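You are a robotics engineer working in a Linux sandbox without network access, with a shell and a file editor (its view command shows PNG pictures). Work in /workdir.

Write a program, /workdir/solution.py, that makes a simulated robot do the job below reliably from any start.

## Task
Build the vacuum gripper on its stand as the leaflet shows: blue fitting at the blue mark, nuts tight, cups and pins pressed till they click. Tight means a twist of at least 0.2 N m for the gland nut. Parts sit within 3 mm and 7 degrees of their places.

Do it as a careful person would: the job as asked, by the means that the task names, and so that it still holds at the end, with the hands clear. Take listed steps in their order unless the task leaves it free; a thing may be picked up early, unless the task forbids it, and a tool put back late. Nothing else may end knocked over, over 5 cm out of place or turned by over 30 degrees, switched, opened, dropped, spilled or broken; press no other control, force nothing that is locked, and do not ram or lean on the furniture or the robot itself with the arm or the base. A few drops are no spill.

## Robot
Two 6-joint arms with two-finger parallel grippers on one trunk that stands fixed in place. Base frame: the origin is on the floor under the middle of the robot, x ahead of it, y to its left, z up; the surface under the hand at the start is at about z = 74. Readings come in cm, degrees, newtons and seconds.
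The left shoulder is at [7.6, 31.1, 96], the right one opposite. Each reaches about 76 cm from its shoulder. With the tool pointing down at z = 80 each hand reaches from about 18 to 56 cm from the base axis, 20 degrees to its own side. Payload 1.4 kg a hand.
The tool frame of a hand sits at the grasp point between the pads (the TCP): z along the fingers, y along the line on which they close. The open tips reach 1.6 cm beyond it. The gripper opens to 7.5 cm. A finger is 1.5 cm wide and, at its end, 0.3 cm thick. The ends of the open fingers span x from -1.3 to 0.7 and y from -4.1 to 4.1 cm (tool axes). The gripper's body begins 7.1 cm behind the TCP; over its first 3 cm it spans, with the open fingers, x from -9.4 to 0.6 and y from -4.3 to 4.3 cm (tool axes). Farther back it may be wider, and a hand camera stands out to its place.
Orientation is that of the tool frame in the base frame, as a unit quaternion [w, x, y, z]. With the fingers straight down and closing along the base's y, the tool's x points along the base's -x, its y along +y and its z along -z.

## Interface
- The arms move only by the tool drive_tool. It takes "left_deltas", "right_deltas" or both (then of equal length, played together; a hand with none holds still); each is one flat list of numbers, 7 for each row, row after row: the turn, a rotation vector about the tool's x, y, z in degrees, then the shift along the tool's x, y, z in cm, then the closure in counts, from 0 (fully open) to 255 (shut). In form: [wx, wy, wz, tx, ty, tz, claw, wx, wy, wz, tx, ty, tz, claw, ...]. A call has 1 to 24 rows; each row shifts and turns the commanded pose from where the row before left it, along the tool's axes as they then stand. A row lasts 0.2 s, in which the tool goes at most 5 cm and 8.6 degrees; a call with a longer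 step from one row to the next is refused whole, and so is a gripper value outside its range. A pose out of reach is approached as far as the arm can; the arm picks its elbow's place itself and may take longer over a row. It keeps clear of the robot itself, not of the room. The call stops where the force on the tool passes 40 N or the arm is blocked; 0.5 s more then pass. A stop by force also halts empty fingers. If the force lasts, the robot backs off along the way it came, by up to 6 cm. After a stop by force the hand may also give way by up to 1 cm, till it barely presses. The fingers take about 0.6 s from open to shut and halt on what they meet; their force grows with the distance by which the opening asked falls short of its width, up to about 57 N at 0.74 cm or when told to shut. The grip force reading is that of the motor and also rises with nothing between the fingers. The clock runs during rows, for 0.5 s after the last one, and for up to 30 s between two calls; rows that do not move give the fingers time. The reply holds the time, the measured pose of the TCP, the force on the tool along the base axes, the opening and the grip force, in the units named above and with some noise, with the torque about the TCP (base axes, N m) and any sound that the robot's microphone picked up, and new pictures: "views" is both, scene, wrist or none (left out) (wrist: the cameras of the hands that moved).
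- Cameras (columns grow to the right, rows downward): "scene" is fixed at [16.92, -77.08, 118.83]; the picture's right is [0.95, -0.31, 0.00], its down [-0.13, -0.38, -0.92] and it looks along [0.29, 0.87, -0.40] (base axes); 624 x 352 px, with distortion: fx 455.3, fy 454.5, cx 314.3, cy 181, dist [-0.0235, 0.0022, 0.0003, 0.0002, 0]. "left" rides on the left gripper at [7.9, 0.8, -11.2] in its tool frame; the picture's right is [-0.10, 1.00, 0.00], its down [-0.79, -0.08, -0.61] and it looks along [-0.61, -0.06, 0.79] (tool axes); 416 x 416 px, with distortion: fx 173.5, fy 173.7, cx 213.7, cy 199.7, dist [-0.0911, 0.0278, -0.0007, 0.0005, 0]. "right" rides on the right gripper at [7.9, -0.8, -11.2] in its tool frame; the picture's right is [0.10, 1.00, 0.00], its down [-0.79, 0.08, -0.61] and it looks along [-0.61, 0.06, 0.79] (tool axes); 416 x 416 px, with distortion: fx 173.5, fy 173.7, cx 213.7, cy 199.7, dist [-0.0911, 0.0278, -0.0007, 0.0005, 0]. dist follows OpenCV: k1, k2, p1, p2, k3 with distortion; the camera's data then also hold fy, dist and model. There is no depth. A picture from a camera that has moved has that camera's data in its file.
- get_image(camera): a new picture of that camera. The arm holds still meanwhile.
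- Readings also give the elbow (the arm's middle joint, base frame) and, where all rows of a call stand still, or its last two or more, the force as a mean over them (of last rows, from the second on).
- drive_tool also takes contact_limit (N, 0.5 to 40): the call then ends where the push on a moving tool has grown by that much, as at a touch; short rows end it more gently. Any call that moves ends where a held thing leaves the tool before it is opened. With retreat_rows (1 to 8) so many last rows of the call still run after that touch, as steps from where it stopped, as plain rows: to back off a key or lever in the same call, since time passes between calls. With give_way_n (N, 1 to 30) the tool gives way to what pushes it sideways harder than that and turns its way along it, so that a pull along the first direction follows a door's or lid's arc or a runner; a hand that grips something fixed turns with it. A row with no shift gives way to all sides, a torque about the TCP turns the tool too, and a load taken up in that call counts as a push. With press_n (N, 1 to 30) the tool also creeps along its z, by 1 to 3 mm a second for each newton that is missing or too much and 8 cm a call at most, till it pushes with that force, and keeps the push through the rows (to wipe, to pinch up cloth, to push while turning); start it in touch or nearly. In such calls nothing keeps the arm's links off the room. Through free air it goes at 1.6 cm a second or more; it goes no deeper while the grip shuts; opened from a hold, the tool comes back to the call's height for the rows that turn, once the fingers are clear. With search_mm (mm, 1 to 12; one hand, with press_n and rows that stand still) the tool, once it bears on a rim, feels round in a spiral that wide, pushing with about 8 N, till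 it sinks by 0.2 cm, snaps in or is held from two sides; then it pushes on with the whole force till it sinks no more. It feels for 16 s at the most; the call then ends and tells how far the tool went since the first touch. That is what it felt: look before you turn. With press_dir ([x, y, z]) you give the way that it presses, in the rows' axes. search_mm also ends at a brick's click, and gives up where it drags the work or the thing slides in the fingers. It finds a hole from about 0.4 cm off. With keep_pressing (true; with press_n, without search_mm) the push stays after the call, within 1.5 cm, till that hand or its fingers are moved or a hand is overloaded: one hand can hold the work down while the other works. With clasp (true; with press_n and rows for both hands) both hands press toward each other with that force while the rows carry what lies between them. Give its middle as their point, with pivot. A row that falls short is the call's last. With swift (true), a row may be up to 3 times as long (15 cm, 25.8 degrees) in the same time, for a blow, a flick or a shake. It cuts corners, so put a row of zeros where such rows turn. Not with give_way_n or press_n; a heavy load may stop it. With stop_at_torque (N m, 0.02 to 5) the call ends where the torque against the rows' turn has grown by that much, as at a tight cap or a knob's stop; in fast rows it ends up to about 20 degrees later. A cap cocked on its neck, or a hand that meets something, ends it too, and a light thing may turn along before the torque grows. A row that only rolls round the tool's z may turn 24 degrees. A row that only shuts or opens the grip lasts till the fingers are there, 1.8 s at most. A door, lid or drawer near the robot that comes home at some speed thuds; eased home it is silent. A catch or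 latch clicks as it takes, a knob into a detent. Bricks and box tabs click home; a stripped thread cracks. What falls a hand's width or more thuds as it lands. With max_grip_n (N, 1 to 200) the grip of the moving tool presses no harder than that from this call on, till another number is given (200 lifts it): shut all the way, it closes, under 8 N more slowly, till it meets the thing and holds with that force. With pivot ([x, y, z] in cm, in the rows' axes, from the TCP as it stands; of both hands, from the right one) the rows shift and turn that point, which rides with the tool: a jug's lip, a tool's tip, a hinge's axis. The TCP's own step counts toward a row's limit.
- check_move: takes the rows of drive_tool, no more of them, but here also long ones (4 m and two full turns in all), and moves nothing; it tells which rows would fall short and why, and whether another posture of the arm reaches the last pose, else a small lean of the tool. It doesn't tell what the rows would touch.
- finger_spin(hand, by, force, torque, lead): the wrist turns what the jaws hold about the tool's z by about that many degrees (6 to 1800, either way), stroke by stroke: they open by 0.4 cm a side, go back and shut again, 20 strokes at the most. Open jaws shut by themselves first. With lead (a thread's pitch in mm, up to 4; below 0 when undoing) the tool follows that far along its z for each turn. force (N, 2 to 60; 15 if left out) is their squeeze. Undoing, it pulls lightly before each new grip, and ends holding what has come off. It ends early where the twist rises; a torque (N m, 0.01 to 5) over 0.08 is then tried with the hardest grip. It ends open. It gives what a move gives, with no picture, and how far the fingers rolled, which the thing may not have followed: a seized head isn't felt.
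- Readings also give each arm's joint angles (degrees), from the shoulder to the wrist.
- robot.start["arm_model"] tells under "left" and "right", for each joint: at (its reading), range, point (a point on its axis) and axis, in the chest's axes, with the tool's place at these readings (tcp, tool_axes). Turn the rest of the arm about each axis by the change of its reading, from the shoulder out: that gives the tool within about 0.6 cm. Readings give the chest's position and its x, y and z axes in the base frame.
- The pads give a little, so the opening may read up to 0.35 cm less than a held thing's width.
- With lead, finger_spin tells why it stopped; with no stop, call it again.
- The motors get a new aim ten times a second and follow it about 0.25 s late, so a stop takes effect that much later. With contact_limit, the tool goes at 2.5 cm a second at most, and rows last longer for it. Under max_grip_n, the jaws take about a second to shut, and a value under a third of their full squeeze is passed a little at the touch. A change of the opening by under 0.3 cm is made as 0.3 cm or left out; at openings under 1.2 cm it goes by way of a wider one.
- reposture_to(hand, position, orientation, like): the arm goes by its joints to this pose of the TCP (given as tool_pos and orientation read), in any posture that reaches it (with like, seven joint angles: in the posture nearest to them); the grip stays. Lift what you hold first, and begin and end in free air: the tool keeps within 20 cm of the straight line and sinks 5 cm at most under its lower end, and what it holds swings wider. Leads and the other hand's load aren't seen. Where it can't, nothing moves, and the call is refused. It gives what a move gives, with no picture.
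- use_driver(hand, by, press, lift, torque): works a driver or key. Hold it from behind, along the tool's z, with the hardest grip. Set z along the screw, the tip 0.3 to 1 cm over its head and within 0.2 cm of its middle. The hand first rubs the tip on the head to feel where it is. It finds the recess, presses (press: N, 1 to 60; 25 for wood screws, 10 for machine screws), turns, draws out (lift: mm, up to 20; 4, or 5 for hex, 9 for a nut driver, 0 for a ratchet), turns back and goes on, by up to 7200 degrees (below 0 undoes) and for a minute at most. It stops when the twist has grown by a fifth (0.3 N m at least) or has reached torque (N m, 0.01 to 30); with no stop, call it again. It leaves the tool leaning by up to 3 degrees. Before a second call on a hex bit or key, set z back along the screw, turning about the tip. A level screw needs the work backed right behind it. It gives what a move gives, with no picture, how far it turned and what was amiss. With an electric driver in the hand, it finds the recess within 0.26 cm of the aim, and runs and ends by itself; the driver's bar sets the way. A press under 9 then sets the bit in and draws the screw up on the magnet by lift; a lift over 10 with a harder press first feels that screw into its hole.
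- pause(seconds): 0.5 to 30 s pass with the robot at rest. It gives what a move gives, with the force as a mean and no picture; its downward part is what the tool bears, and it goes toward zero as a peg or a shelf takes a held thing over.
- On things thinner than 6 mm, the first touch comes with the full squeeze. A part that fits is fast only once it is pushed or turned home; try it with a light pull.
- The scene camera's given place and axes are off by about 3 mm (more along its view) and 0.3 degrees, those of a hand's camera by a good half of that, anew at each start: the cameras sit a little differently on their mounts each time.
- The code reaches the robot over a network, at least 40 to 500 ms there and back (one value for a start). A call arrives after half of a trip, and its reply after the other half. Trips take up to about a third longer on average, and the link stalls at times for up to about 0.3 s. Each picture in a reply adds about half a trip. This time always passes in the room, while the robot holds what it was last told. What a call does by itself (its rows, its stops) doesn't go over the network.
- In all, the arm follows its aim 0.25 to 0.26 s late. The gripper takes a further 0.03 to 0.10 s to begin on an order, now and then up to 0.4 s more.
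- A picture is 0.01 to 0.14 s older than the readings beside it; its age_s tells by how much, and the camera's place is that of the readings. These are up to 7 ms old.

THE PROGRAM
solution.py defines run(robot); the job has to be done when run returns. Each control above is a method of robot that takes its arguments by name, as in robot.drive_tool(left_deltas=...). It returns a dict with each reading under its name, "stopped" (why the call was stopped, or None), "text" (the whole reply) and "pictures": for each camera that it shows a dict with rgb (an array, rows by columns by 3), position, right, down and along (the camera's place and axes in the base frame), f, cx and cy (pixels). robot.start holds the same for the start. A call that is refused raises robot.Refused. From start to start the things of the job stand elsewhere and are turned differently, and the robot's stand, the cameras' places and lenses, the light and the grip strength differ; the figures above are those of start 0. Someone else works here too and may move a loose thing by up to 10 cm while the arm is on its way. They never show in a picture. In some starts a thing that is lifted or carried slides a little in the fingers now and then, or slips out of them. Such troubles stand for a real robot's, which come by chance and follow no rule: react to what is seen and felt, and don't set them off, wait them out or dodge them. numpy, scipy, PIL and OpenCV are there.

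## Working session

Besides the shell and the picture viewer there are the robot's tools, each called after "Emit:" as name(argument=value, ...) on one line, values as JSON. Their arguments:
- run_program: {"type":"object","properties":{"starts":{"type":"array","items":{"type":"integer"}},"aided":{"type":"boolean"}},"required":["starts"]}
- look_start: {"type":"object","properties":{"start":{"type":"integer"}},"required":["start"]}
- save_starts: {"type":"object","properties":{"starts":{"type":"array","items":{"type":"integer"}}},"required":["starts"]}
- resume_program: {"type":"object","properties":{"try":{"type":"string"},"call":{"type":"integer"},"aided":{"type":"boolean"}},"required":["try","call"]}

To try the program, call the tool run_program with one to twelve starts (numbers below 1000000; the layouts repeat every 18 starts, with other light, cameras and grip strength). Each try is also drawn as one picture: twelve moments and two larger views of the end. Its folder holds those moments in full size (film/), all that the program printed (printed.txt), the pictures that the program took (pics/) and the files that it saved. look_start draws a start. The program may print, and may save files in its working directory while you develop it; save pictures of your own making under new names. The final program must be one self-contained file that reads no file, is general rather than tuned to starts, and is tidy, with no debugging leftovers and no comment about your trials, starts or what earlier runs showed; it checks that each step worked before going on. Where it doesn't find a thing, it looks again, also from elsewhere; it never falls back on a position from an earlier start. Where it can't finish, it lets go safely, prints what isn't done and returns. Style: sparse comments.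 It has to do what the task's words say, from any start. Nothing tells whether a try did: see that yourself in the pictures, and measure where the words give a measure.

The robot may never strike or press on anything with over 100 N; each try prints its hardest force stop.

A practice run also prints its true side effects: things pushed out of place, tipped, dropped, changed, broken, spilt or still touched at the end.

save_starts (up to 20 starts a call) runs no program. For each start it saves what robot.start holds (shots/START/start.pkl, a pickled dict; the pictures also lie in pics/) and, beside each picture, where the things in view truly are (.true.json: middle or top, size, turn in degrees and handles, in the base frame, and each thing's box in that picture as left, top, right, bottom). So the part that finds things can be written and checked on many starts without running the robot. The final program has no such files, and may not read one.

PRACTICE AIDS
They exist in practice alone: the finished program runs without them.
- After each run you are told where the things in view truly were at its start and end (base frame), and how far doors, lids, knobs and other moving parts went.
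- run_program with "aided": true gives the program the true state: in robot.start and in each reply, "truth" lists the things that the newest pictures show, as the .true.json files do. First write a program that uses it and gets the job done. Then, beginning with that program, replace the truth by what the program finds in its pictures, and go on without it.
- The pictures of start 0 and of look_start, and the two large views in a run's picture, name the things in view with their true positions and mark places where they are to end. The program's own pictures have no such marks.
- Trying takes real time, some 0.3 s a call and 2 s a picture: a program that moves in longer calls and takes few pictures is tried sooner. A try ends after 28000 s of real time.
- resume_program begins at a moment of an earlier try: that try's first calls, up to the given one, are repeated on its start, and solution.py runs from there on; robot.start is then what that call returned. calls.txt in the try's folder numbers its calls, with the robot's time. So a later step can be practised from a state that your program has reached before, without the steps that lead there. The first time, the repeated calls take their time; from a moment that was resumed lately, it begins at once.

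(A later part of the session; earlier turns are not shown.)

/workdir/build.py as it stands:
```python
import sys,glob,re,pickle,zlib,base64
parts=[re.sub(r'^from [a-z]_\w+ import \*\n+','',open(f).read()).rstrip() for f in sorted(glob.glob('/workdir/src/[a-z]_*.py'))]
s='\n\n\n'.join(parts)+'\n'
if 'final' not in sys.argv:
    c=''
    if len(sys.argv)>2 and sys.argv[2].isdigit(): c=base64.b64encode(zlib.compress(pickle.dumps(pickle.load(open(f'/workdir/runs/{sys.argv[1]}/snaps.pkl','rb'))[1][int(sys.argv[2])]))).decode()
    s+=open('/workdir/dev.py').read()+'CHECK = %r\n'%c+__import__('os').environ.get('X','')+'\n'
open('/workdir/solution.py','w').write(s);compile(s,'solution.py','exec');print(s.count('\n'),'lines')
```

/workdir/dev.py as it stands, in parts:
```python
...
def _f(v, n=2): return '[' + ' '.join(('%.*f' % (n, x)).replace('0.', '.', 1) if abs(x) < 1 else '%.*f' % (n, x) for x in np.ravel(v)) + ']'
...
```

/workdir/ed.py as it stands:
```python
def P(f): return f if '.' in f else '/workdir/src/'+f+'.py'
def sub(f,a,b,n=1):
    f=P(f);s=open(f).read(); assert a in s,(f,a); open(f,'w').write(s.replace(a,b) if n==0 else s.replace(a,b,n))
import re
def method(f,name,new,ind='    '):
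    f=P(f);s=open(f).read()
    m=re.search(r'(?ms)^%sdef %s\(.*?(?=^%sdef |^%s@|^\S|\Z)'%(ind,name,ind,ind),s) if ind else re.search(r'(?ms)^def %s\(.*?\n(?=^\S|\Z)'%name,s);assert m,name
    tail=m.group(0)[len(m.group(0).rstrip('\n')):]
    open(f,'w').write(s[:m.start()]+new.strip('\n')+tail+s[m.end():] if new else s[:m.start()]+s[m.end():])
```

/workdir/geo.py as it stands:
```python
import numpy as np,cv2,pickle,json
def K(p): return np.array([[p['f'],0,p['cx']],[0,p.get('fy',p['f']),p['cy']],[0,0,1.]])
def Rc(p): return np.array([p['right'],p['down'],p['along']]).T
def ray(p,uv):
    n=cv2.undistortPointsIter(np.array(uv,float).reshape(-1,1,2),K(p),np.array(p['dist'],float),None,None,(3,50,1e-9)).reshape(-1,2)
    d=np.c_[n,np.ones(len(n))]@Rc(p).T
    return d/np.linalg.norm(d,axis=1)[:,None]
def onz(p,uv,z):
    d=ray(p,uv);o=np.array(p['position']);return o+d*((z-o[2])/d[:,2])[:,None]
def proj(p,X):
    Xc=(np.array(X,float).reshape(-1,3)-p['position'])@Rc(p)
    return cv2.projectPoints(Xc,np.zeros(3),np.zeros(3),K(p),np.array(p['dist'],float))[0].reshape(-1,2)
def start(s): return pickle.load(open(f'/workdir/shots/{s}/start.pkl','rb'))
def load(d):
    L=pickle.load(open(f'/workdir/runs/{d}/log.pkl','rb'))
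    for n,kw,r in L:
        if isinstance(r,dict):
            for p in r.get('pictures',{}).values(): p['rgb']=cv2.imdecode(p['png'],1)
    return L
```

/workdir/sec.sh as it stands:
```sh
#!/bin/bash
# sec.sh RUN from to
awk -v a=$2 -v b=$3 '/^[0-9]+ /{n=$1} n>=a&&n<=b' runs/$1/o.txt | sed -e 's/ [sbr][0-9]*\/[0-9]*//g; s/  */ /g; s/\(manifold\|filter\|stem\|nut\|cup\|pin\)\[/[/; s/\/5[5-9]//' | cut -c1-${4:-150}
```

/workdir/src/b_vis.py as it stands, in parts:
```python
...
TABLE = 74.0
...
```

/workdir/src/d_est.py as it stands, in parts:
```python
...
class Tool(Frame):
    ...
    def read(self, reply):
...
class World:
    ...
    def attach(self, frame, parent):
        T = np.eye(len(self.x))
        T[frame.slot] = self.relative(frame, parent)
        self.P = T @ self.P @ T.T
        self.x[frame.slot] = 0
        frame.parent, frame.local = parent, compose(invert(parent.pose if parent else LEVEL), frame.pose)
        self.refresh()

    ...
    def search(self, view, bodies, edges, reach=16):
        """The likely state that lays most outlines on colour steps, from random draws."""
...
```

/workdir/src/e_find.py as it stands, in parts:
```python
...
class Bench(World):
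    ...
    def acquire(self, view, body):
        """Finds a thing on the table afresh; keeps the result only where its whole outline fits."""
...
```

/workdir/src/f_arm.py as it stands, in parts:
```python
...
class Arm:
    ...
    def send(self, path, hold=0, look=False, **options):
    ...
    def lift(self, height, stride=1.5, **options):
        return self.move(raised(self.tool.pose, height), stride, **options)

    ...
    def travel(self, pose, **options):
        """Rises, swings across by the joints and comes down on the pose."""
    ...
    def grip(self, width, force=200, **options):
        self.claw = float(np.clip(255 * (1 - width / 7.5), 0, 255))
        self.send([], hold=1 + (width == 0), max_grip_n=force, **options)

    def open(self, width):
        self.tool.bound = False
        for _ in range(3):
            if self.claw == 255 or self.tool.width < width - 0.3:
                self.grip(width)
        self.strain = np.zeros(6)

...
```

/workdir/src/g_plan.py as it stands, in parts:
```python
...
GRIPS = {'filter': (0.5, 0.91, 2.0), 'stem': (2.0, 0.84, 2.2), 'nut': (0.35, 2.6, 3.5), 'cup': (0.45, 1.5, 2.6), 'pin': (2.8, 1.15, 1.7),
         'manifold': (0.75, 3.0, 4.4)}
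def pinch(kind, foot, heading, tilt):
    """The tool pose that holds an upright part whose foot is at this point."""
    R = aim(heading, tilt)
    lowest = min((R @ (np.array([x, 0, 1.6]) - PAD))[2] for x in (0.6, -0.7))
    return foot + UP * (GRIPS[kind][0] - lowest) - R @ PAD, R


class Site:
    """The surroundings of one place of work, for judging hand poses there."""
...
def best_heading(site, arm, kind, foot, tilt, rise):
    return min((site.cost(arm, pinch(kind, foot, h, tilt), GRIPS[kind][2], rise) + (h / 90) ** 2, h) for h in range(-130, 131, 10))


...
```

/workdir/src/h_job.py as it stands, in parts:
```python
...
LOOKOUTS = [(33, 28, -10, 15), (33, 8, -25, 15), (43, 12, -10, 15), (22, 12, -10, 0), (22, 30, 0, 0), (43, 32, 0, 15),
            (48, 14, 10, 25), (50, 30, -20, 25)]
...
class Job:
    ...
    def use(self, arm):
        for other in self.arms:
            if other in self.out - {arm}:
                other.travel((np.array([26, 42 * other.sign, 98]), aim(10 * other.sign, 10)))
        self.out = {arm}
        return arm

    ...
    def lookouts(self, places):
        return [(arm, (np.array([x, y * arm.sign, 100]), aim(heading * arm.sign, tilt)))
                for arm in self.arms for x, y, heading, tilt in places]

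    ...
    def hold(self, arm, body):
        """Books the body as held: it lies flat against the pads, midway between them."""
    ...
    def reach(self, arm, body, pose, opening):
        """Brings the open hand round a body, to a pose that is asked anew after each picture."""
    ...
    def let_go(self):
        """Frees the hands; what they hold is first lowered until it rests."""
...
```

```bash
cd /workdir; ./sec.sh 016_start39 327 337 200; ./sec.sh 016_start53 298 304 200; ./sec.sh 016_start49 324 328 200; cat show.py
```

```text
327 r 2r [2.82 -.03 6.35][.5 -1.1] F[-9 -6 -1] T0.08 w1.39/54 ~[-.4 .5 .0]y-73 t1
328 r 1r [46.17 -5.92 85.09] F[-0 -0 -0] T0.00 w2.59/0 ~[-.3 .4 .0]y-73 t0
329 r 6r [46.21 -5.92 89.76] F[2 0 -4] T-0.04 w2.59/0 ~[-.6 .3 .1]y-73 t0
 look [.11 -.04 -.03] m79/33 [3.05 .00 6.32][.2 .1]96/43
>> fit cup 9.23 @329 1026s
>> take right cup . @329 1026s
330 r 18r [55.23 -38.14 81.28] F[1 1 3] T-0.06 w3.19/0 ~[-.5 .3 .1]y-73 t0
 look [-.07 -.07 -.03] [3.05 .00 6.32][.2 .1]0/0
!! take Setback a cup is gone @330
>> let_go @330 1031s
331 r 8r [55.39 -38.19 88.49] F[3 0 -3] T-0.06 w3.19/0 ~[-.5 .3 .1]y-73 t0
>> fit cup 9.23 @331 1033s
>> scout right . @331 1033s
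332 r 8r [51.00 -40.87 87.91] F[2 0 3] T-0.07 w7.50/0 ~[-.5 .3 .1]y-73 t0
 look [-.00 .17 .04] [3.06 -.02 6.36][.4 -.2]88/12 !cup[58.3 -37.9 75.5]y-120 t86
>> scout right . @332 1036s
333 r 17r [53.08 -33.19 88.20] F[-1 0 3] T0.05 w7.50/0 ~[-.6 .3 .0]y-73 t0
 look [-.08 .04 -.05] [3.06 -.03 6.36][.3 -.2]0/0 !cup[58.3 -37.9 75.5]y-120 t86
>> take right cup . @333 1041s
334 r 1r [52.98 -33.14 88.10] F[-3 -1 1] T0.06 w3.25/0 ~[-.6 .3 .0]y-73 t0
335 r 16r [57.06 -38.11 81.11] F[-1 1 3] T-0.06 w3.25/0 ~[-.6 .3 .0]y-73 t0
 look [-.02 .00 -.02] [3.06 -.03 6.36][.3 -.2]0/0
!! take Setback a cup is gone @335
>> let_go @335 1048s
336 r 8r [57.42 -38.18 88.47] F[-5 1 -2] T-0.05 w3.25/0 ~[-.6 .3 .0]y-73 t0
>> fit cup 9.23 @336 1050s
>> scout right . @336 1050s
337 r 10r [53.38 -34.00 88.13] F[2 0 3] T0.09 w7.50/0 ~[-.6 .3 .0]y-73 t0
 look [-.01 .03 .08] [3.06 -.03 6.36][.3 -.2]0/0 !cup[58.3 -37.9 75.5]y-120 t86
>> take right cup . @337 1054s
298 r 1r [42.17 -4.98 85.16] F[1 0 0] T-0.02 w2.57/0 ~[-.4 -.8 -.0]y-85 t0
299 r 6r [42.16 -4.96 89.92] F[0 1 -4] T-0.04 w2.57/0 ~[-.5 -.8 .1]y-85 t0
 look [.08 -.04 -.04] m80/29 [-3.09 -.02 6.28][-.1 -.5]96/39
>> fit cup 3.08 @299 915s
>> take right cup . @299 916s
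300 r 18r [36.95 -37.51 81.01] F[-0 1 3] T-0.07 w3.20/0 ~[-.5 -.8 .1]y-85 t0
 look [-.03 -.01 .00] [-3.09 -.02 6.28][-.0 -.5]0/0
!! take Setback a cup is gone @300
>> let_go @300 922s
301 r 8r [36.91 -37.28 88.57] F[1 -0 -4] T0.02 w3.20/0 ~[-.3 -.7 .1]y-85 t0
>> fit cup 3.08 @301 926s
>> take right cup . @301 926s
302 r 9r [35.64 -41.79 81.23] F[-1 1 3] T-0.03 w3.20/0 ~[-.3 -.7 .1]y-85 t0
 look [-.07 .04 -.06] [-3.09 -.02 6.28][-.0 -.5]0/0 !cup[36.1 -38.1 75.5]y-131 t83
!! take Setback a cup is gone @302
>> let_go @302 930s
303 r 8r [35.58 -41.77 88.48] F[0 1 -4] T0.03 w3.20/0 ~[-.2 -.7 .1]y-85 t0
>> fit cup 3.08 @303 933s
>> scout right . @303 933s
304 r 9r [33.47 -33.01 88.11] F[0 -0 3] T0.07 w7.49/0 ~[-.2 -.7 .1]y-85 t0
 look [-.09 .03 -.04] [-3.09 -.02 6.28][-.0 -.5]0/0 !cup[36.1 -38.1 75.5]y-131 t83 [36.3 -42.9 75.5]y-140 t83 !cup[36.1 -38.1 75.5]y-131 t83 [36.3 -42.9 75.5]y-140 t83
>> take right cup . @304 937s
324 r 1r [41.36 -.61 85.18] F[2 2 2] T-0.07 w2.58/0 ~[.2 -.0 .0]y-58 t0
325 r 6r [41.34 -.60 89.89] F[2 1 -4] T-0.02 w2.58/0 ~[.1 .1 .1]y-58 t0
 look [-.03 .03 -.02] m89/50 [3.07 -.00 6.30][-.2 -.4]95/42
>> fit cup 9.23 @325 1033s
>> take right cup . @325 1033s
326 r 16r [46.86 -29.23 81.19] F[-1 -1 3] T-0.08 w3.18/0 ~[.2 .1 .1]y-58 t0
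 look [.01 -.16 .00] [3.07 -.00 6.30][-.2 -.4]0/0
!! take Setback a cup is gone @326
>> let_go @326 1039s
327 r 8r [46.99 -29.36 88.46] F[0 0 -3] T-0.10 w3.18/0 ~[.2 .1 .1]y-58 t0
>> fit cup 9.23 @327 1042s
>> scout right . @327 1042s
328 r 10r [43.36 -33.09 88.15] F[2 -0 2] T-0.07 w7.50/0 ~[.2 .1 .1]y-58 t0
 look [-.10 .03 -.04] [3.07 -.01 6.30][-.2 -.4]0/0 !cup
>> take right cup . @328 1048s
"""show.py run focus half scale n...   focus: tip | kind:index | full ; n<0 → no dots"""
import sys;sys.path.insert(0,'src')
from g_plan import *
from dv2 import *
import geo,pickle
from mont import mont
d=sys.argv[1];L=pickle.load(open(f'runs/{d}/log.pkl','rb'));SN=pickle.load(open(f'runs/{d}/snaps.pkl','rb'))[0]
w=Bench(geo.start(0))
def view(n):
    s=min(SN[::-1],key=lambda s:abs(s[0]-abs(n)));_,i,side,poses,widths=s
    for f,(p,R) in zip(w.frames,poses): f.p,f.R=p,R
    for t,x in zip(w.tools.values(),widths): t.solids=hand_solids(x);t.width=x
    p=L[i][2]['pictures'][side];p['rgb']=cv2.imdecode(p['png'],1);v=View(p,w.cameras[side]);v.n=s[0];return v
if __name__=='__main__':
  ims=[];half=int(sys.argv[3]);S=float(sys.argv[4])
  for n in map(int,sys.argv[5:]):
    v=view(n)
    if sys.argv[2]=='full': im=draw(w,v,S,dots=n>0)[:int(270*S)][::-1,::-1].copy()
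    else: im=crop(w,v,v.camera.parent.at([0,0,1.6]) - UP*float(sys.argv[2][3:] or 0) if sys.argv[2][:3]=='tip' else w.manifold.at([float(sys.argv[2]),0,4]),(half,half),S,dots=n>0)
    cv2.putText(im,str(v.n),(4,16),0,.55,(0,255,255),2);ims.append(im)
  mont(ims,min(len(ims),max(1,1650//ims[0].shape[1])),'v/a.png')
```

```bash
cd /workdir; cat > tipped.py <<'E'
import pickle,sys,numpy as np
for d in sys.argv[1:]:
    L=pickle.load(open(f'runs/{d}/log.pkl','rb'));seen=[];up=[]
    for i,(n,kw,r) in enumerate(L):
        if not r.get('pictures'): continue
        for t in r.get('truth') or []:
            k=t['name'].split()[-1];c=np.array(t['centre'])
            if k not in('cup','nut','stem','filter','pin'): continue
            if t['tilt']<20: up.append((i,k,c))
            elif t['tilt']>45 and c[2]<77.5 and not any(k==a and np.linalg.norm(c-b)<2 for a,b in seen):
                seen.append((k,c));j=[j for j,a,b in up if a==k and np.linalg.norm(c-b)<3.2]
                print(d[4:],k,c.round(1),'tilt',t['tilt'],'at',i,'last up',j[-1:] )
E
python tipped.py 016_start{39,40,41,47,48,49,53}
```

```text
start39 cup [ 58.3 -37.9  75.5] tilt 86 at 308 last up [304]
start39 cup [ 60.7 -17.5  74.7] tilt 85 at 483 last up []
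start40 cup [ 51.  -23.9  74.7] tilt 83 at 378 last up []
start40 cup [ 42.3 -27.9  75.5] tilt 83 at 378 last up [374]
start40 cup [52.9 -6.4 74.7] tilt 84 at 546 last up []
start41 cup [ 45.9 -25.9  75.5] tilt 83 at 304 last up [300]
start41 cup [54.3 -4.3 74.7] tilt 84 at 539 last up []
start47 cup [ 42.8 -27.8  76. ] tilt 112 at 340 last up [336]
start48 cup [ 41.6 -38.3  75.3] tilt 62 at 532 last up [372]
start48 cup [ 44.3 -40.6  74.7] tilt 83 at 533 last up []
start53 cup [ 36.1 -38.1  75.5] tilt 83 at 276 last up [271]
start53 cup [ 36.3 -42.9  75.5] tilt 83 at 276 last up [275]
start53 cup [ 54.5 -15.   74.7] tilt 84 at 442 last up []
```

```bash
cd /workdir; ./sec.sh 016_start39 302 309 200; ./sec.sh 016_start53 269 277 200; python show.py 016_start39 tip 110 2 303 304 308; cp v/a.png v/b.png;  python show.py 016_start53 tip 110 2 270 271 275; python -c "
import cv2,numpy as np
cv2.imwrite('v/a.png',np.vstack([cv2.imread('v/b.png'),cv2.imread('v/a.png')]))"
```

```text
302 r 6r [46.11 -.04 89.77] F[0 0 -4] T-0.06 w2.59/0 ~[-.5 .3 .1]y-63 t2
 look [.01 .04 -.02] m89/53 [-3.10 .01 6.34][-1.4 -1.0]94/46
>> fit cup 3.08 @302 924s
>> take right cup . @302 924s
303 r 18r [55.30 -33.91 81.08] F[-1 -1 3] T-0.04 w3.19/0 ~[-.5 .3 .1]y-63 t2
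 look [-.06 -.23 -.01] [-3.10 .01 6.34][-1.4 -1.0]0/0
304 r 5r [55.87 -33.59 78.02] F[-1 -1 3] T0.05 w3.19/0 ~[-.5 .3 .1]y-63 t2
 look [-.01 .02 .01] [-3.10 .01 6.34][-1.4 -1.0]0/0
305 r 3r [55.89 -33.52 77.15] F[-4 -0 2] T0.06 w3.19/0 ~[-.5 .3 .1]y-63 t2
306 r 3r [55.89 -33.41 76.99] F[-1 -1 3] T0.02 w3.19/0 ~[-.5 .3 .1]y-63 t2
307 r 2r [55.98 -33.46 76.93] F[-8 0 2] T0.04 w1.12/54 ~[-.5 .3 .1]y-63 t2
308 r 5r [29.97 10.08 1.44][.6 -.7] F[-0 -0 -4] T0.09 w1.34 ~[-.6 .5 -.0]y-95 t2
 look [-.03 -.14 -.06] [30.13 10.09 1.42][.3 -.7]88/19
309 r 17r [3.27 -.91 9.63][-.3 -.9] F[-4 -3 -2] T0.07 w1.39/54 ~[-.6 .3 .0]y-74 t2
 look [-.13 .03 .01] m87/53 [3.26 -1.03 9.65][-.5 -.9]92/21
>> feed right cup . 0.9 0.6 . @309 948s
269 r 6r [42.34 1.14 89.96] F[1 -0 -3] T-0.08 w2.57/0 ~[-.4 -.8 .1]y-78 t0
 look [.08 -.06 -.02] m77/19 [-9.27 -.00 6.33][-.2 -.1]95/41
>> fit cup -3.08 @269 802s
>> take right cup . @269 803s
270 r 19r [38.11 -33.05 81.04] F[0 -1 3] T-0.07 w3.20/0 ~[-.4 -.8 .1]y-78 t0
 look [.03 -.10 .06] m73/26 [-9.27 -.00 6.33][-.2 -.2]0/0
271 r 4r [38.61 -32.83 77.99] F[0 -1 3] T0.03 w3.20/0 ~[-.4 -.8 .1]y-78 t0
 look [-.07 .04 -.04] m74/23 [-9.27 -.00 6.33][-.2 -.1]0/0
272 r 3r [38.72 -32.84 77.31] F[-0 -0 3] T0.01 w3.20/0 ~[-.4 -.8 .1]y-78 t0
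273 r 3r [38.60 -32.98 76.95] F[1 2 2] T-0.01 w3.20/0 ~[-.4 -.8 .1]y-78 t0
274 r 2r [38.59 -33.02 76.90] F[2 0 5] T0.04 w1.12/50 ~[-.4 -.8 .1]y-78 t0
275 r 5r [25.09 -3.21 1.54][.4 -1.0] F[0 0 -3] T0.01 w1.25/51 ~[-.5 -.6 .0]y-108 t1
 look [-.01 .03 -.01] m72/27 [25.06 -3.27 1.47][.4 -.9]88/18
276 r 18r [-3.38 -.44 9.59][.2 -.9] F[-1 -0 0] T0.07 w1.39/51 ~[-.5 -.9 .0]y-86 t1
 look [-.15 .03 -.04] m86/51 [-3.40 -.60 9.53][.2 -.6]95/20
>> feed right cup . 0.9 0.6 . @276 834s
277 r 3r [-2.95 .00 8.33][-.1 -.7] F[-0 0 2] T-0.01 w1.39/51 ~[-.5 -.7 .1]y-85 t1
```

View /workdir/v/a.png

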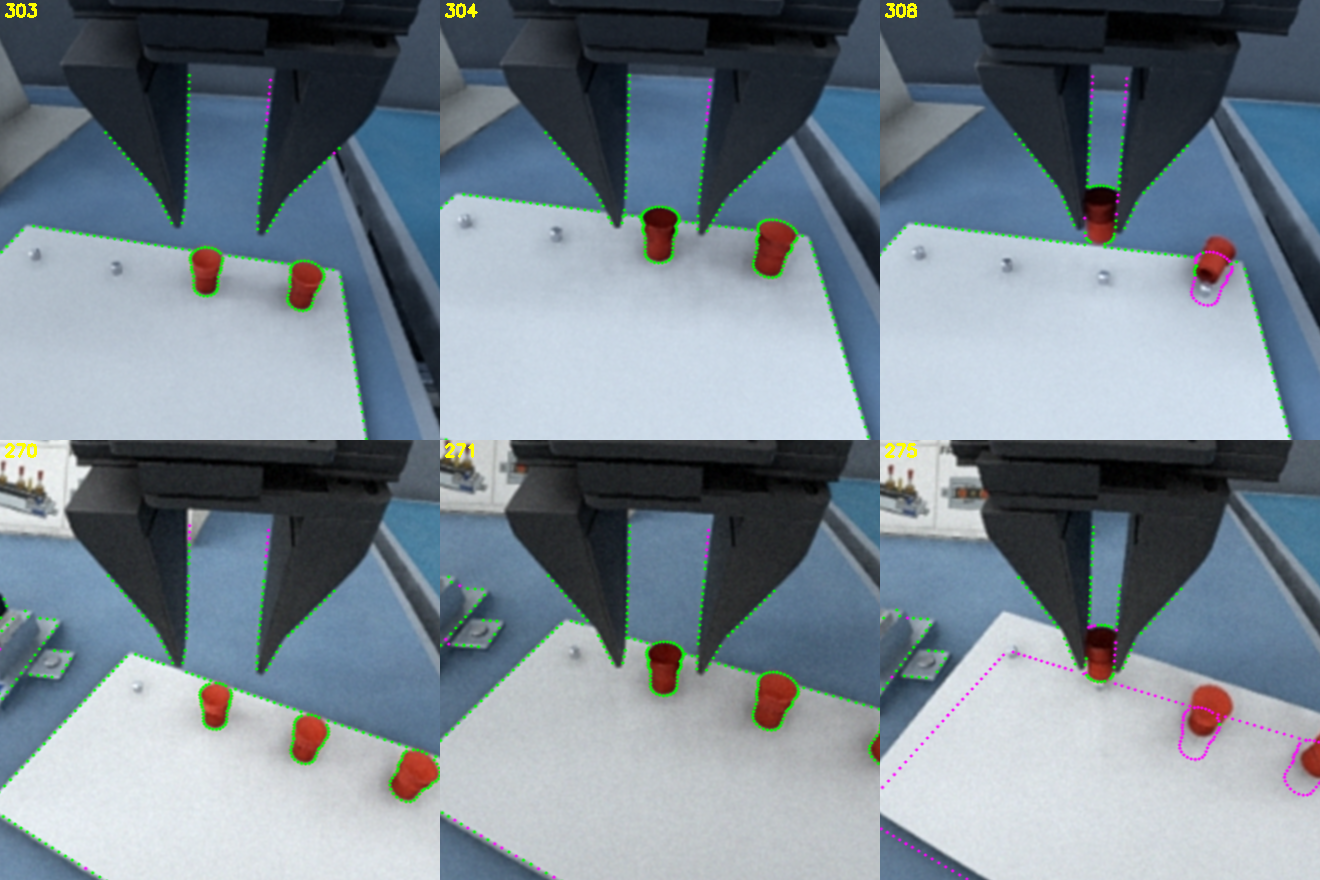

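```bash
cd /workdir; cat > cuppick.py <<'E'
import sys,re
for d in sys.argv[1:]:
    L=open(f'runs/{d}/o.txt').read().split('\n');out=[]
    for i,l in enumerate(L):
        if re.match(r'>> take \w+ cup',l):
            for j in range(i+1,min(i+14,len(L))):
                if L[j].startswith(('!!','>>')): break
                if L[j][0].isdigit() and ' cup[' in L[j]:
                    w=lambda s:re.search(r' w(\S+)/',s)[1]
                    k=[x for x in L[j+1:j+6] if x[0].isdigit()][0]
                    b=re.search(r' b(\d+)/',L[j+1])
                    out.append('%s %s>%s>%s F%s b%s%s'%(L[j].split()[0],w(L[j-1]),w(L[j]),w(k),re.search(r'F\[\S+ \S+ (\S+)\]',L[j-1])[1],b and b[1],'!'*('heard' in L[j]+k)));break
    print(d[:3],d[9:],' | '.join(out[:4]))
E
python cuppick.py $(cd runs; ls -d 012_* 015_* 016_*); grep -h -A8 '>> take right cup' runs/012_start1/o.txt | head -10 | cut -c1-120
```

```text
012 1 522 1.36>1.36>1.36 F3 b94 | 547 1.36>1.39>1.39 F6 b98
012 14 690 1.16>1.35>1.43 F2 b84 | 722 1.35>1.40>1.40 F2 b95 | 739 1.38>1.40>1.40 F1 b87 | 836 1.38>1.40>1.40 F3 b82
012 17 
012 2 
015 10 170 1.12>1.37>1.39 F4 b96
015 14 233 1.13>1.35>1.40 F2 b50
015 2 148 1.09>1.09>1.09 F3 b98
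015 4 170 1.13>1.33>1.38 F4 b92
016 39 271 1.32>1.39>1.39 F2 b99 | 289 1.13>1.35>1.39 F3 b97 | 308 1.12>1.34>1.39 F2 b90 | 344 1.00>1.00>1.00 F3 b98
016 40 302 1.14>1.38>1.43 F3 b57 | 378 1.12>1.36>1.39 F4 b98 | 413 1.12>1.12>1.12 F4 b98
016 41 255 1.12>1.38>1.40 F5 b95 | 304 1.12>1.35>1.38 F3 b96 | 325 1.12>1.35>1.38 F4 b95 | 354 1.04>1.04>1.04 F3 b99
016 42 333 1.13>1.39>1.41 F3 b97 | 362 1.36>1.39>1.39 F4 b98 | 394 1.13>1.37>1.40 F3 b94 | 414 1.12>1.34>1.39 F3 b82
016 44 267 1.40>1.40>1.40 F3 b98 | 287 1.15>1.36>1.40 F4 b94 | 314 1.36>1.40>1.40 F2 b98 | 342 1.36>1.40>1.40 F3 b98
016 45 
016 47 321 1.15>1.38>1.41 F4 b94 | 340 1.12>1.31>1.38 F5 b38 | 377 1.02>1.02>1.02 F3 b97 | 668 0.96>0.96>0.96 F3 bNone
016 48 482 1.13>1.31>1.40 F4 b80 | 532 1.12>1.30>1.38 F3 b82 | 569 1.13>1.13>1.13 F2 b99
016 49 254 1.11>1.35>1.38 F4 b80 | 294 1.11>1.33>1.38 F3 b80 | 312 1.11>1.26>1.38 F3 b62 | 335 1.12>1.12>1.12 F4 b99
016 51 347 1.12>1.33>1.39 F3 b76 | 366 1.11>1.36>1.39 F4 b75 | 385 1.11>1.11>1.11 F3 b94 | 412 1.36>1.41>1.41 F4 b98
016 52 329 1.12>1.35>1.39 F2 b83 | 357 1.13>1.37>1.40 F3 b88 | 386 1.13>1.13>1.40 F3 b0 | 415 1.13>1.39>1.40 F4 b93
016 53 256 1.12>1.12>1.12 F5 b97 | 275 1.12>1.25>1.39 F5 b0 | 311 1.02>1.02>1.02 F3 b98
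>> take right cup . @533 2064s
534 l 16r [25.58 41.85 98.32] F[3 2 2] T0.05 w2.58/0   ~[-.0 -.2 .1]y-31 t2
535 r 16r [29.04 -14.63 80.85] F[-1 0 4] T0.02 w3.26/0   ~[-.0 -.2 .1]y-31 t2
    look [-.08 .08 -.03] s92/25 b97/122 cup[-9.15 .02 6.36][-1.0 -.3]0/0 !nut[41.8 5.6 79.7]y-25 t0 [41.8 -6.7 79.7]y-11
536 r 4r [28.65 -14.07 77.91] F[0 -1 4] T0.04 w3.26/0   ~[-.0 -.2 .1]y-31 t2
    look [.04 -.08 -.01] s90/15 b97/120 cup[-9.15 .02 6.36][-1.0 -.3]0/0 !nut[41.8 5.6 79.7]y-25 t0 [41.8 -6.7 79.7]y-11
537 r 3r [28.78 -14.10 77.29] F[-1 0 3] T-0.02 w3.26/0   ~[.0 -.2 .1]y-31 t2
538 r 2r [28.71 -14.13 76.92] F[1 1 3] T-0.06 w3.26/0   ~[.0 -.2 .1]y-31 t2
539 r 2r [28.72 -14.10 76.90] F[1 -0 6] T-0.03 w1.12/58   ~[.0 -.2 .1]y-31 t2
--
```

```bash
cd /workdir; cat > x_cup.py <<'E'
def _xrun(self):
    import random
    bench=self.bench; arm=self.arms[1]; self.out={arm}
    for lk in self.lookouts(LOOKOUTS[:3])[3:]:
        self.use(arm).claw=0.0; arm.travel(lk[1],look=True)
        for b in (bench.board,bench.stand,bench.manifold):
            if b in bench.missing: bench.acquire(arm.view,b)
    def truth():
        T=arm.reply['truth']; b=[t for t in T if t['name']=='cup board'][0]
        return np.r_[b['centre'],b['yaw'],b['tilt']]
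    forces=[3,8,20,200]; random.Random(int(bench.board.p[0]*100)).shuffle(forces)
    for i,part in enumerate([p for p in bench.parts if p.kind in('nut','cup')]):
        kind=part.kind; dump=np.array([26+4.0*i,-50+3*(i%2)+(i>3)*3,TABLE+1.2])
        tilt=10 if part.p[0]<50 else 20
        first=best_heading(Site(bench,part.p,[part]),arm,kind,part.p,tilt,6)[1]
        try:
            self.reach(arm,part,lambda:pinch(kind,part.p,first,tilt),GRIPS[kind][2]+.6)
        except Setback:
            print('gone');self.let_go();continue
        t0=truth();f=forces[i%4] if kind=='cup' else 200
        arm.grip(0,f);arm.send([],hold=2,look=True);w0=arm.tool.width;t1=truth();self.hold(arm,part)
        arm.lift(1.2,.6,look=True);t2=truth();w1=arm.tool.width
        arm.lift(2.3,.8,look=True);t3=truth();w2=arm.tool.width
        if kind=='cup':
            arm.grip(0);print(i-4,'F',f,'w',w0,w1,w2,arm.tool.width,*[_f(t-t0,1) for t in(t1,t2,t3)])
        arm.travel(pinch(kind,dump,-20,tilt));bench.attach(part,None);arm.open(3.5);bench.missing.add(part)
Job.run=_xrun
E
X="$(cat x_cup.py)" python build.py
```

```text
1593 lines
```

Emit:
run_program(starts=[40,41,47,49,51,52], aided=true)

```text
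start 40: the program ran to its end; ended at 22 s after 8 calls; force stops 0; side effects: none; picture: runs/017_start40/film.png
truly, at the start (base frame, cm): gripper manifold middle [23.7, 8.6, 75.5], turned 85.0 degrees; bronze filter middle [22.4, 36.5, 76.4], turned -91.0 degrees; cup stem middle [31.4, 36.4, 77.3], turned -91.0 degrees; bronze filter middle [22.4, 32.5, 76.4], turned -91.0 degrees; cup stem middle [31.4, 32.4, 77.3], turned -91.0 degrees; bronze filter middle [22.3, 28.5, 76.4], turned -91.0 degrees; cup stem middle [31.3, 28.4, 77.3], turned -91.0 degrees; bronze filter middle [22.3, 24.5, 76.4], turned -91.0 degrees; cup stem middle [31.3, 24.4, 77.3], turned -91.0 degrees; gland nut middle [40.1, -13.6, 75.5], turned -97.0 degrees; suction cup middle [45.8, -14.3, 75.8], turned -97.0 degrees; gland nut middle [39.5, -18.3, 75.5], turned -97.0 degrees; suction cup middle [45.2, -19.1, 75.8], turned -97.0 degrees; gland nut middle [38.9, -23.1, 75.5], turned -97.0 degrees; suction cup middle [44.6, -23.8, 75.8], turned -97.0 degrees; gland nut middle [38.3, -27.9, 75.5], turned -97.0 degrees
truly, at the end (base frame, cm): gripper manifold middle [23.7, 8.6, 75.5], turned 85.0 degrees; bronze filter middle [22.4, 36.5, 76.4], turned -91.0 degrees; cup stem middle [31.4, 36.4, 77.3], turned -91.0 degrees; bronze filter middle [22.4, 32.5, 76.4], turned -91.0 degrees; cup stem middle [31.4, 32.4, 77.3], turned -91.0 degrees; bronze filter middle [22.3, 28.5, 76.4], turned -91.0 degrees; cup stem middle [31.3, 28.4, 77.3], turned -91.0 degrees; bronze filter middle [22.3, 24.5, 76.4], turned -91.0 degrees; cup stem middle [31.3, 24.4, 77.3], turned -91.0 degrees; gland nut middle [40.1, -13.6, 75.5], turned -97.0 degrees; suction cup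 middle [45.8, -14.3, 75.8], turned -97.0 degrees; gland nut middle [39.5, -18.3, 75.5], turned -97.0 degrees; suction cup middle [45.2, -19.1, 75.8], turned -97.0 degrees; gland nut middle [38.9, -23.1, 75.5], turned -97.0 degrees; suction cup middle [44.6, -23.8, 75.8], turned -97.0 degrees; gland nut middle [38.3, -27.9, 75.5], turned -97.0 degrees
Traceback (most recent call last):
  File "solution.py", line 1556, in run
    try: _run(rec)
         ~~~~^^^^^
  File "solution.py", line 1479, in run
    Job(robot).run()
    ~~~~~~~~~~~~~~^^
  File "solution.py", line 1586, in _xrun
    t0=truth();f=forces[i%4] if kind=='cup' else 200
  File "solution.py", line 1575, in truth
    T=arm.reply['truth']; b=[t for t in T if t['name']=='cup board'][0]
                            ~~~~~~~~~~~~~~~~~~~~~~~~~~~~~~~~~~~~~~~~^^^
IndexError: list index out of range

start 41: the program ran to its end; ended at 23 s after 8 calls; force stops 0; side effects: none; picture: runs/017_start41/film.png
truly, at the start (base frame, cm): gripper manifold middle [25.1, 4.5, 75.5], turned -60.0 degrees; bronze filter middle [34.2, 40.3, 76.4], turned -109.0 degrees; cup stem middle [42.7, 37.4, 77.3], turned -109.0 degrees; bronze filter middle [32.9, 36.5, 76.4], turned -109.0 degrees; cup stem middle [41.4, 33.6, 77.3], turned -109.0 degrees; bronze filter middle [31.6, 32.7, 76.4], turned -109.0 degrees; cup stem middle [40.1, 29.8, 77.3], turned -109.0 degrees; bronze filter middle [30.3, 28.9, 76.4], turned -109.0 degrees; cup stem middle [38.8, 26.0, 77.3], turned -109.0 degrees; gland nut middle [36.7, -18.3, 75.5], turned -76.0 degrees; suction cup middle [42.4, -16.9, 75.8], turned -76.0 degrees; gland nut middle [37.9, -22.9, 75.5], turned -76.0 degrees; suction cup middle [43.5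, -21.6, 75.8], turned -76.0 degrees; gland nut middle [39.0, -27.6, 75.5], turned -76.0 degrees; suction cup middle [44.6, -26.2, 75.8], turned -76.0 degrees; gland nut middle [40.1, -32.3, 75.5], turned -76.0 degrees
truly, at the end (base frame, cm): gripper manifold middle [25.1, 4.5, 75.5], turned -60.0 degrees; bronze filter middle [34.2, 40.3, 76.4], turned -109.0 degrees; cup stem middle [42.7, 37.4, 77.3], turned -109.0 degrees; bronze filter middle [32.9, 36.5, 76.4], turned -109.0 degrees; cup stem middle [41.4, 33.6, 77.3], turned -109.0 degrees; bronze filter middle [31.6, 32.7, 76.4], turned -109.0 degrees; cup stem middle [40.1, 29.8, 77.3], turned -109.0 degrees; bronze filter middle [30.3, 28.9, 76.4], turned -109.0 degrees; cup stem middle [38.8, 26.0, 77.3], turned -109.0 degrees; gland nut middle [36.7, -18.3, 75.5], turned -76.0 degrees; suction cup middle [42.4, -16.9, 75.8], turned -76.0 degrees; gland nut middle [37.9, -22.9, 75.5], turned -76.0 degrees; suction cup middle [43.5, -21.6, 75.8], turned -76.0 degrees; gland nut middle [39.0, -27.6, 75.5], turned -76.0 degrees; suction cup middle [44.6, -26.2, 75.8], turned -76.0 degrees; gland nut middle [40.1, -32.3, 75.5], turned -76.0 degrees
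Traceback (most recent call last):
  File "solution.py", line 1556, in run
    try: _run(rec)
         ~~~~^^^^^
  File "solution.py", line 1479, in run
    Job(robot).run()
    ~~~~~~~~~~~~~~^^
  File "solution.py", line 1586, in _xrun
    t0=truth();f=forces[i%4] if kind=='cup' else 200
  File "solution.py", line 1575, in truth
    T=arm.reply['truth']; b=[t for t in T if t['name']=='cup board'][0]
                            ~~~~~~~~~~~~~~~~~~~~~~~~~~~~~~~~~~~~~~~~^^^
IndexError: list index out of range

start 47: the program ran to its end; ended at 24 s after 8 calls; force stops 0; side effects: none; picture: runs/017_start47/film.png
truly, at the start (base frame, cm): gripper manifold middle [29.3, 17.0, 75.5], turned -70.0 degrees; bronze filter middle [49.4, 28.5, 76.4], turned -119.0 degrees; cup stem middle [57.3, 24.1, 77.3], turned -119.0 degrees; bronze filter middle [47.5, 25.0, 76.4], turned -119.0 degrees; cup stem middle [55.4, 20.6, 77.3], turned -119.0 degrees; bronze filter middle [45.6, 21.5, 76.4], turned -119.0 degrees; cup stem middle [53.4, 17.1, 77.3], turned -119.0 degrees; bronze filter middle [43.6, 18.0, 76.4], turned -119.0 degrees; cup stem middle [51.5, 13.6, 77.3], turned -119.0 degrees; gland nut middle [32.2, -20.0, 75.5], turned -71.0 degrees; suction cup middle [37.7, -18.1, 75.8], turned -71.0 degrees; gland nut middle [33.7, -24.5, 75.5], turned -71.0 degrees; suction cup middle [39.2, -22.6, 75.8], turned -71.0 degrees; gland nut middle [35.3, -29.0, 75.5], turned -71.0 degrees; suction cup middle [40.8, -27.2, 75.8], turned -71.0 degrees; gland nut middle [36.8, -33.6, 75.5], turned -71.0 degrees
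truly, at the end (base frame, cm): gripper manifold middle [29.3, 17.0, 75.5], turned -70.0 degrees; bronze filter middle [49.4, 28.5, 76.4], turned -119.0 degrees; cup stem middle [57.3, 24.1, 77.3], turned -119.0 degrees; bronze filter middle [47.5, 25.0, 76.4], turned -119.0 degrees; cup stem middle [55.4, 20.6, 77.3], turned -119.0 degrees; bronze filter middle [45.6, 21.5, 76.4], turned -119.0 degrees; cup stem middle [53.4, 17.1, 77.3], turned -119.0 degrees; bronze filter middle [43.6, 18.0, 76.4], turned -119.0 degrees; cup stem middle [51.5, 13.6, 77.3], turned -119.0 degrees; gland nut middle [32.2, -20.0, 75.5], turned -71.0 degrees; suction cup middle [37.7, -18.1, 75.8], turned -71.0 degrees; gland nut middle [33.7, -24.5, 75.5], turned -71.0 degrees; gland nut middle [35.3, -29.0, 75.5], turned -71.0 degrees; suction cup middle [40.8, -27.2, 75.8], turned -71.0 degrees; gland nut middle [36.8, -33.6, 75.5], turned -71.0 degrees; suction cup middle [42.3, -31.7, 75.8], turned -71.0 degrees
Traceback (most recent call last):
  File "solution.py", line 1556, in run
    try: _run(rec)
         ~~~~^^^^^
  File "solution.py", line 1479, in run
    Job(robot).run()
    ~~~~~~~~~~~~~~^^
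  File "solution.py", line 1586, in _xrun
    t0=truth();f=forces[i%4] if kind=='cup' else 200
  File "solution.py", line 1575, in truth
    T=arm.reply['truth']; b=[t for t in T if t['name']=='cup board'][0]
                            ~~~~~~~~~~~~~~~~~~~~~~~~~~~~~~~~~~~~~~~~^^^
IndexError: list index out of range

start 49: the program ran to its end; ended at 24 s after 8 calls; force stops 0; side effects: none; picture: runs/017_start49/film.png
truly, at the start (base frame, cm): gripper manifold middle [29.5, -1.2, 75.5], turned 90.0 degrees; bronze filter middle [21.2, 33.6, 76.4], turned -85.0 degrees; cup stem middle [30.2, 34.3, 77.3], turned -85.0 degrees; bronze filter middle [21.6, 29.6, 76.4], turned -85.0 degrees; cup stem middle [30.6, 30.3, 77.3], turned -85.0 degrees; bronze filter middle [21.9, 25.6, 76.4], turned -85.0 degrees; cup stem middle [30.9, 26.4, 77.3], turned -85.0 degrees; bronze filter middle [22.3, 21.6, 76.4], turned -85.0 degrees; cup stem middle [31.2, 22.4, 77.3], turned -85.0 degrees; gland nut middle [37.3, -18.1, 75.5], turned -69.0 degrees; suction cup middle [42.7, -16.0, 75.8], turned -69.0 degrees; gland nut middle [39.0, -22.6, 75.5], turned -69.0 degrees; suction cup middle [44.4, -20.5, 75.8], turned -69.0 degrees; gland nut middle [40.7, -27.0, 75.5], turned -69.0 degrees; suction cup middle [46.1, -25.0, 75.8], turned -69.0 degrees; gland nut middle [42.4, -31.5, 75.5], turned -69.0 degrees
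truly, at the end (base frame, cm): gripper manifold middle [29.5, -1.2, 75.5], turned 90.0 degrees; bronze filter middle [21.2, 33.6, 76.4], turned -85.0 degrees; cup stem middle [30.2, 34.3, 77.3], turned -85.0 degrees; bronze filter middle [21.6, 29.6, 76.4], turned -85.0 degrees; cup stem middle [30.6, 30.3, 77.3], turned -85.0 degrees; bronze filter middle [21.9, 25.6, 76.4], turned -85.0 degrees; cup stem middle [30.9, 26.4, 77.3], turned -85.0 degrees; bronze filter middle [22.3, 21.6, 76.4], turned -85.0 degrees; cup stem middle [31.2, 22.4, 77.3], turned -85.0 degrees; gland nut middle [37.3, -18.1, 75.5], turned -69.0 degrees; suction cup middle [42.7, -16.0, 75.8], turned -69.0 degrees; gland nut middle [39.0, -22.6, 75.5], turned -69.0 degrees; suction cup middle [44.4, -20.5, 75.8], turned -69.0 degrees; gland nut middle [40.7, -27.0, 75.5], turned -69.0 degrees; suction cup middle [46.1, -25.0, 75.8], turned -69.0 degrees; gland nut middle [42.4, -31.5, 75.5], turned -69.0 degrees
Traceback (most recent call last):
  File "solution.py", line 1556, in run
    try: _run(rec)
         ~~~~^^^^^
  File "solution.py", line 1479, in run
    Job(robot).run()
    ~~~~~~~~~~~~~~^^
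  File "solution.py", line 1586, in _xrun
    t0=truth();f=forces[i%4] if kind=='cup' else 200
  File "solution.py", line 1575, in truth
    T=arm.reply['truth']; b=[t for t in T if t['name']=='cup board'][0]
                            ~~~~~~~~~~~~~~~~~~~~~~~~~~~~~~~~~~~~~~~~^^^
IndexError: list index out of range

start 51: the program ran to its end; ended at 24 s after 8 calls; force stops 0; side effects: none; picture: runs/017_start51/film.png
truly, at the start (base frame, cm): gripper manifold middle [60.6, 12.3, 75.5], turned 93.0 degrees; bronze filter middle [40.4, 46.6, 76.4], turned -98.0 degrees; cup stem middle [49.3, 45.4, 77.3], turned -98.0 degrees; bronze filter middle [39.9, 42.7, 76.4], turned -98.0 degrees; cup stem middle [48.8, 41.5, 77.3], turned -98.0 degrees; cup stem middle [48.3, 37.5, 77.3], turned -98.0 degrees; cup stem middle [47.7, 33.5, 77.3], turned -98.0 degrees; gland nut middle [35.4, -6.8, 75.5], turned -62.0 degrees; suction cup middle [40.5, -4.1, 75.8], turned -62.0 degrees; gland nut middle [37.7, -11.0, 75.5], turned -62.0 degrees; suction cup middle [42.8, -8.3, 75.8], turned -62.0 degrees; gland nut middle [39.9, -15.3, 75.5], turned -62.0 degrees; suction cup middle [45.0, -12.6, 75.8], turned -62.0 degrees; gland nut middle [42.1, -19.5, 75.5], turned -62.0 degrees; suction cup middle [47.3, -16.8, 75.8], turned -62.0 degrees; centring pin middle [44.3, 42.1, 77.1], turned -98.0 degrees
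truly, at the end (base frame, cm): gripper manifold middle [60.6, 12.3, 75.5], turned 93.0 degrees; bronze filter middle [40.4, 46.6, 76.4], turned -98.0 degrees; cup stem middle [49.3, 45.4, 77.3], turned -98.0 degrees; bronze filter middle [39.9, 42.7, 76.4], turned -98.0 degrees; cup stem middle [48.8, 41.5, 77.3], turned -98.0 degrees; bronze filter middle [39.3, 38.7, 76.4], turned -98.0 degrees; cup stem middle [48.3, 37.5, 77.3], turned -98.0 degrees; bronze filter middle [38.8, 34.8, 76.4], turned -98.0 degrees; cup stem middle [47.7, 33.5, 77.3], turned -98.0 degrees; gland nut middle [35.4, -6.8, 75.5], turned -62.0 degrees; suction cup middle [40.5, -4.1, 75.8], turned -62.0 degrees; gland nut middle [37.7, -11.0, 75.5], turned -62.0 degrees; suction cup middle [42.8, -8.3, 75.8], turned -62.0 degrees; gland nut middle [39.9, -15.3, 75.5], turned -62.0 degrees; suction cup middle [45.0, -12.6, 75.8], turned -62.0 degrees; gland nut middle [42.1, -19.5, 75.5], turned -62.0 degrees
Traceback (most recent call last):
  File "solution.py", line 1556, in run
    try: _run(rec)
         ~~~~^^^^^
  File "solution.py", line 1479, in run
    Job(robot).run()
    ~~~~~~~~~~~~~~^^
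  File "solution.py", line 1586, in _xrun
    t0=truth();f=forces[i%4] if kind=='cup' else 200
  File "solution.py", line 1575, in truth
    T=arm.reply['truth']; b=[t for t in T if t['name']=='cup board'][0]
                            ~~~~~~~~~~~~~~~~~~~~~~~~~~~~~~~~~~~~~~~~^^^
IndexError: list index out of range

start 52: the program ran to its end; ended at 23 s after 8 calls; force stops 0; side effects: none; picture: runs/017_start52/film.png
truly, at the start (base frame, cm): gripper manifold middle [40.9, 8.8, 75.5], turned -101.0 degrees; bronze filter middle [43.7, 45.3, 76.4], turned -74.0 degrees; cup stem middle [52.4, 47.8, 77.3], turned -74.0 degrees; bronze filter middle [44.8, 41.4, 76.4], turned -74.0 degrees; cup stem middle [53.5, 44.0, 77.3], turned -74.0 degrees; bronze filter middle [46.0, 37.6, 76.4], turned -74.0 degrees; cup stem middle [54.6, 40.1, 77.3], turned -74.0 degrees; cup stem middle [55.7, 36.3, 77.3], turned -74.0 degrees; gland nut middle [36.3, -9.1, 75.5], turned -85.0 degrees; suction cup middle [42.0, -8.6, 75.8], turned -85.0 degrees; gland nut middle [36.7, -13.9, 75.5], turned -85.0 degrees; suction cup middle [42.4, -13.4, 75.8], turned -85.0 degrees; gland nut middle [37.1, -18.6, 75.5], turned -85.0 degrees; suction cup middle [42.9, -18.1, 75.8], turned -85.0 degrees; gland nut middle [37.5, -23.4, 75.5], turned -85.0 degrees; suction cup middle [43.3, -22.9, 75.8], turned -85.0 degrees
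truly, at the end (base frame, cm): gripper manifold middle [40.9, 8.8, 75.5], turned -101.0 degrees; bronze filter middle [43.7, 45.3, 76.4], turned -74.0 degrees; cup stem middle [52.4, 47.8, 77.3], turned -74.0 degrees; bronze filter middle [44.8, 41.4, 76.4], turned -74.0 degrees; cup stem middle [53.5, 44.0, 77.3], turned -74.0 degrees; bronze filter middle [46.0, 37.6, 76.4], turned -74.0 degrees; cup stem middle [54.6, 40.1, 77.3], turned -74.0 degrees; bronze filter middle [47.1, 33.8, 76.4], turned -74.0 degrees; cup stem middle [55.7, 36.3, 77.3], turned -74.0 degrees; gland nut middle [36.3, -9.1, 75.5], turned -85.0 degrees; suction cup middle [42.0, -8.6, 75.8], turned -85.0 degrees; gland nut middle [36.7, -13.9, 75.5], turned -85.0 degrees; suction cup middle [42.4, -13.4, 75.8], turned -85.0 degrees; gland nut middle [37.1, -18.6, 75.5], turned -85.0 degrees; suction cup middle [42.9, -18.1, 75.8], turned -85.0 degrees; gland nut middle [37.5, -23.4, 75.5], turned -85.0 degrees
Traceback (most recent call last):
  File "solution.py", line 1556, in run
    try: _run(rec)
         ~~~~^^^^^
  File "solution.py", line 1479, in run
    Job(robot).run()
    ~~~~~~~~~~~~~~^^
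  File "solution.py", line 1586, in _xrun
    t0=truth();f=forces[i%4] if kind=='cup' else 200
  File "solution.py", line 1575, in truth
    T=arm.reply['truth']; b=[t for t in T if t['name']=='cup board'][0]
                            ~~~~~~~~~~~~~~~~~~~~~~~~~~~~~~~~~~~~~~~~^^^
IndexError: list index out of range
```

```bash
cd /workdir; python - <<'E'
from ed import *
sub('x_cup.py','''        T=arm.reply['truth']; b=[t for t in T if t['name']=='cup board'][0]
        return np.r_[b['centre'],b['yaw'],b['tilt']]
''','''        T=arm.reply['truth']
        return ([np.r_[b['centre'],b['yaw'],b['tilt']] for b in T if b['name']=='cup board']+[np.full(5,np.nan)])[0]
''')
import pickle
L=pickle.load(open('runs/016_start53/log.pkl','rb'))
for i in (271,275,276): print([(t['name'][-5:],t['centre'],t['tilt']) for t in L[i][2]['truth'] if 'cup' in t['name'] and 'stem' not in t['name']],len(L[i][2]['truth']))
E
X="$(cat x_cup.py)" python build.py
```

```text
[('n cup', [41.8, 1.7, 84.0], 0), ('n cup', [38.6, -32.5, 75.8], 0), ('n cup', [37.1, -37.1, 75.8], 0), ('n cup', [35.6, -41.7, 75.8], 0)] 16
[('n cup', [41.8, 1.7, 84.0], 0), ('n cup', [38.3, -32.5, 79.2], 1), ('n cup', [36.9, -37.4, 76.1], 31), ('n cup', [35.7, -41.8, 76.4], 17)] 16
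[('n cup', [41.8, 1.7, 84.0], 0), ('n cup', [41.3, -4.1, 87.2], 1), ('n cup', [36.1, -38.1, 75.5], 83), ('n cup', [36.3, -42.9, 75.5], 83)] 16
1593 lines
```

Emit:
run_program(starts=[49], aided=true)

```text
start 49: the program ran to its end; ended at 174 s after 88 calls; force stops 0; side effects: gr cup is still touched; picture: runs/018_start49/film.png
truly, at the start (base frame, cm): gripper manifold middle [29.5, -1.2, 75.5], turned 90.0 degrees; bronze filter middle [21.2, 33.6, 76.4], turned -85.0 degrees; cup stem middle [30.2, 34.3, 77.3], turned -85.0 degrees; bronze filter middle [21.6, 29.6, 76.4], turned -85.0 degrees; cup stem middle [30.6, 30.3, 77.3], turned -85.0 degrees; bronze filter middle [21.9, 25.6, 76.4], turned -85.0 degrees; cup stem middle [30.9, 26.4, 77.3], turned -85.0 degrees; bronze filter middle [22.3, 21.6, 76.4], turned -85.0 degrees; cup stem middle [31.2, 22.4, 77.3], turned -85.0 degrees; gland nut middle [37.3, -18.1, 75.5], turned -69.0 degrees; suction cup middle [42.7, -16.0, 75.8], turned -69.0 degrees; gland nut middle [39.0, -22.6, 75.5], turned -69.0 degrees; suction cup middle [44.4, -20.5, 75.8], turned -69.0 degrees; gland nut middle [40.7, -27.0, 75.5], turned -69.0 degrees; suction cup middle [46.1, -25.0, 75.8], turned -69.0 degrees; gland nut middle [42.4, -31.5, 75.5], turned -69.0 degrees
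truly, at the end (base frame, cm): gripper manifold middle [29.5, -1.2, 75.5], turned 90.0 degrees; bronze filter middle [21.2, 33.6, 76.4], turned -85.0 degrees; cup stem middle [30.2, 34.3, 77.3], turned -85.0 degrees; bronze filter middle [21.6, 29.6, 76.4], turned -85.0 degrees; cup stem middle [30.6, 30.3, 77.3], turned -85.0 degrees; bronze filter middle [21.9, 25.6, 76.4], turned -85.0 degrees; cup stem middle [30.9, 26.4, 77.3], turned -85.0 degrees; bronze filter middle [22.3, 21.6, 76.4], turned -85.0 degrees; cup stem middle [31.2, 22.4, 77.3], turned -85.0 degrees; gland nut middle [26.3, -49.7, 74.7], turned -98.0 degrees; suction cup middle [42.3, -46.4, 75.0], turned -97.0 degrees; gland nut middle [29.8, -46.4, 74.7], turned -100.0 degrees; suction cup middle [46.0, -43.5, 75.0], turned -99.0 degrees; gland nut middle [33.8, -49.7, 74.7], turned -90.0 degrees; suction cup middle [50.8, -46.4, 75.0], turned -149.0 degrees; gland nut middle [37.9, -46.5, 74.7], turned -90.0 degrees
0 F 20 w 1.23 1.23 1.23 1.12 [nan nan nan nan nan] [nan nan nan nan nan] [nan nan nan nan nan]
1 F 200 w 1.12 1.12 1.3 1.38 [nan nan nan nan nan] [nan nan nan nan nan] [nan nan nan nan nan]
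2 F 8 w 1.36 1.36 1.36 1.12 [nan nan nan nan nan] [nan nan nan nan nan] [nan nan nan nan nan]
3 F 3 w 1.4 1.4 1.4 1.11 [nan nan nan nan nan] [nan nan nan nan nan] [nan nan nan nan nan]
```

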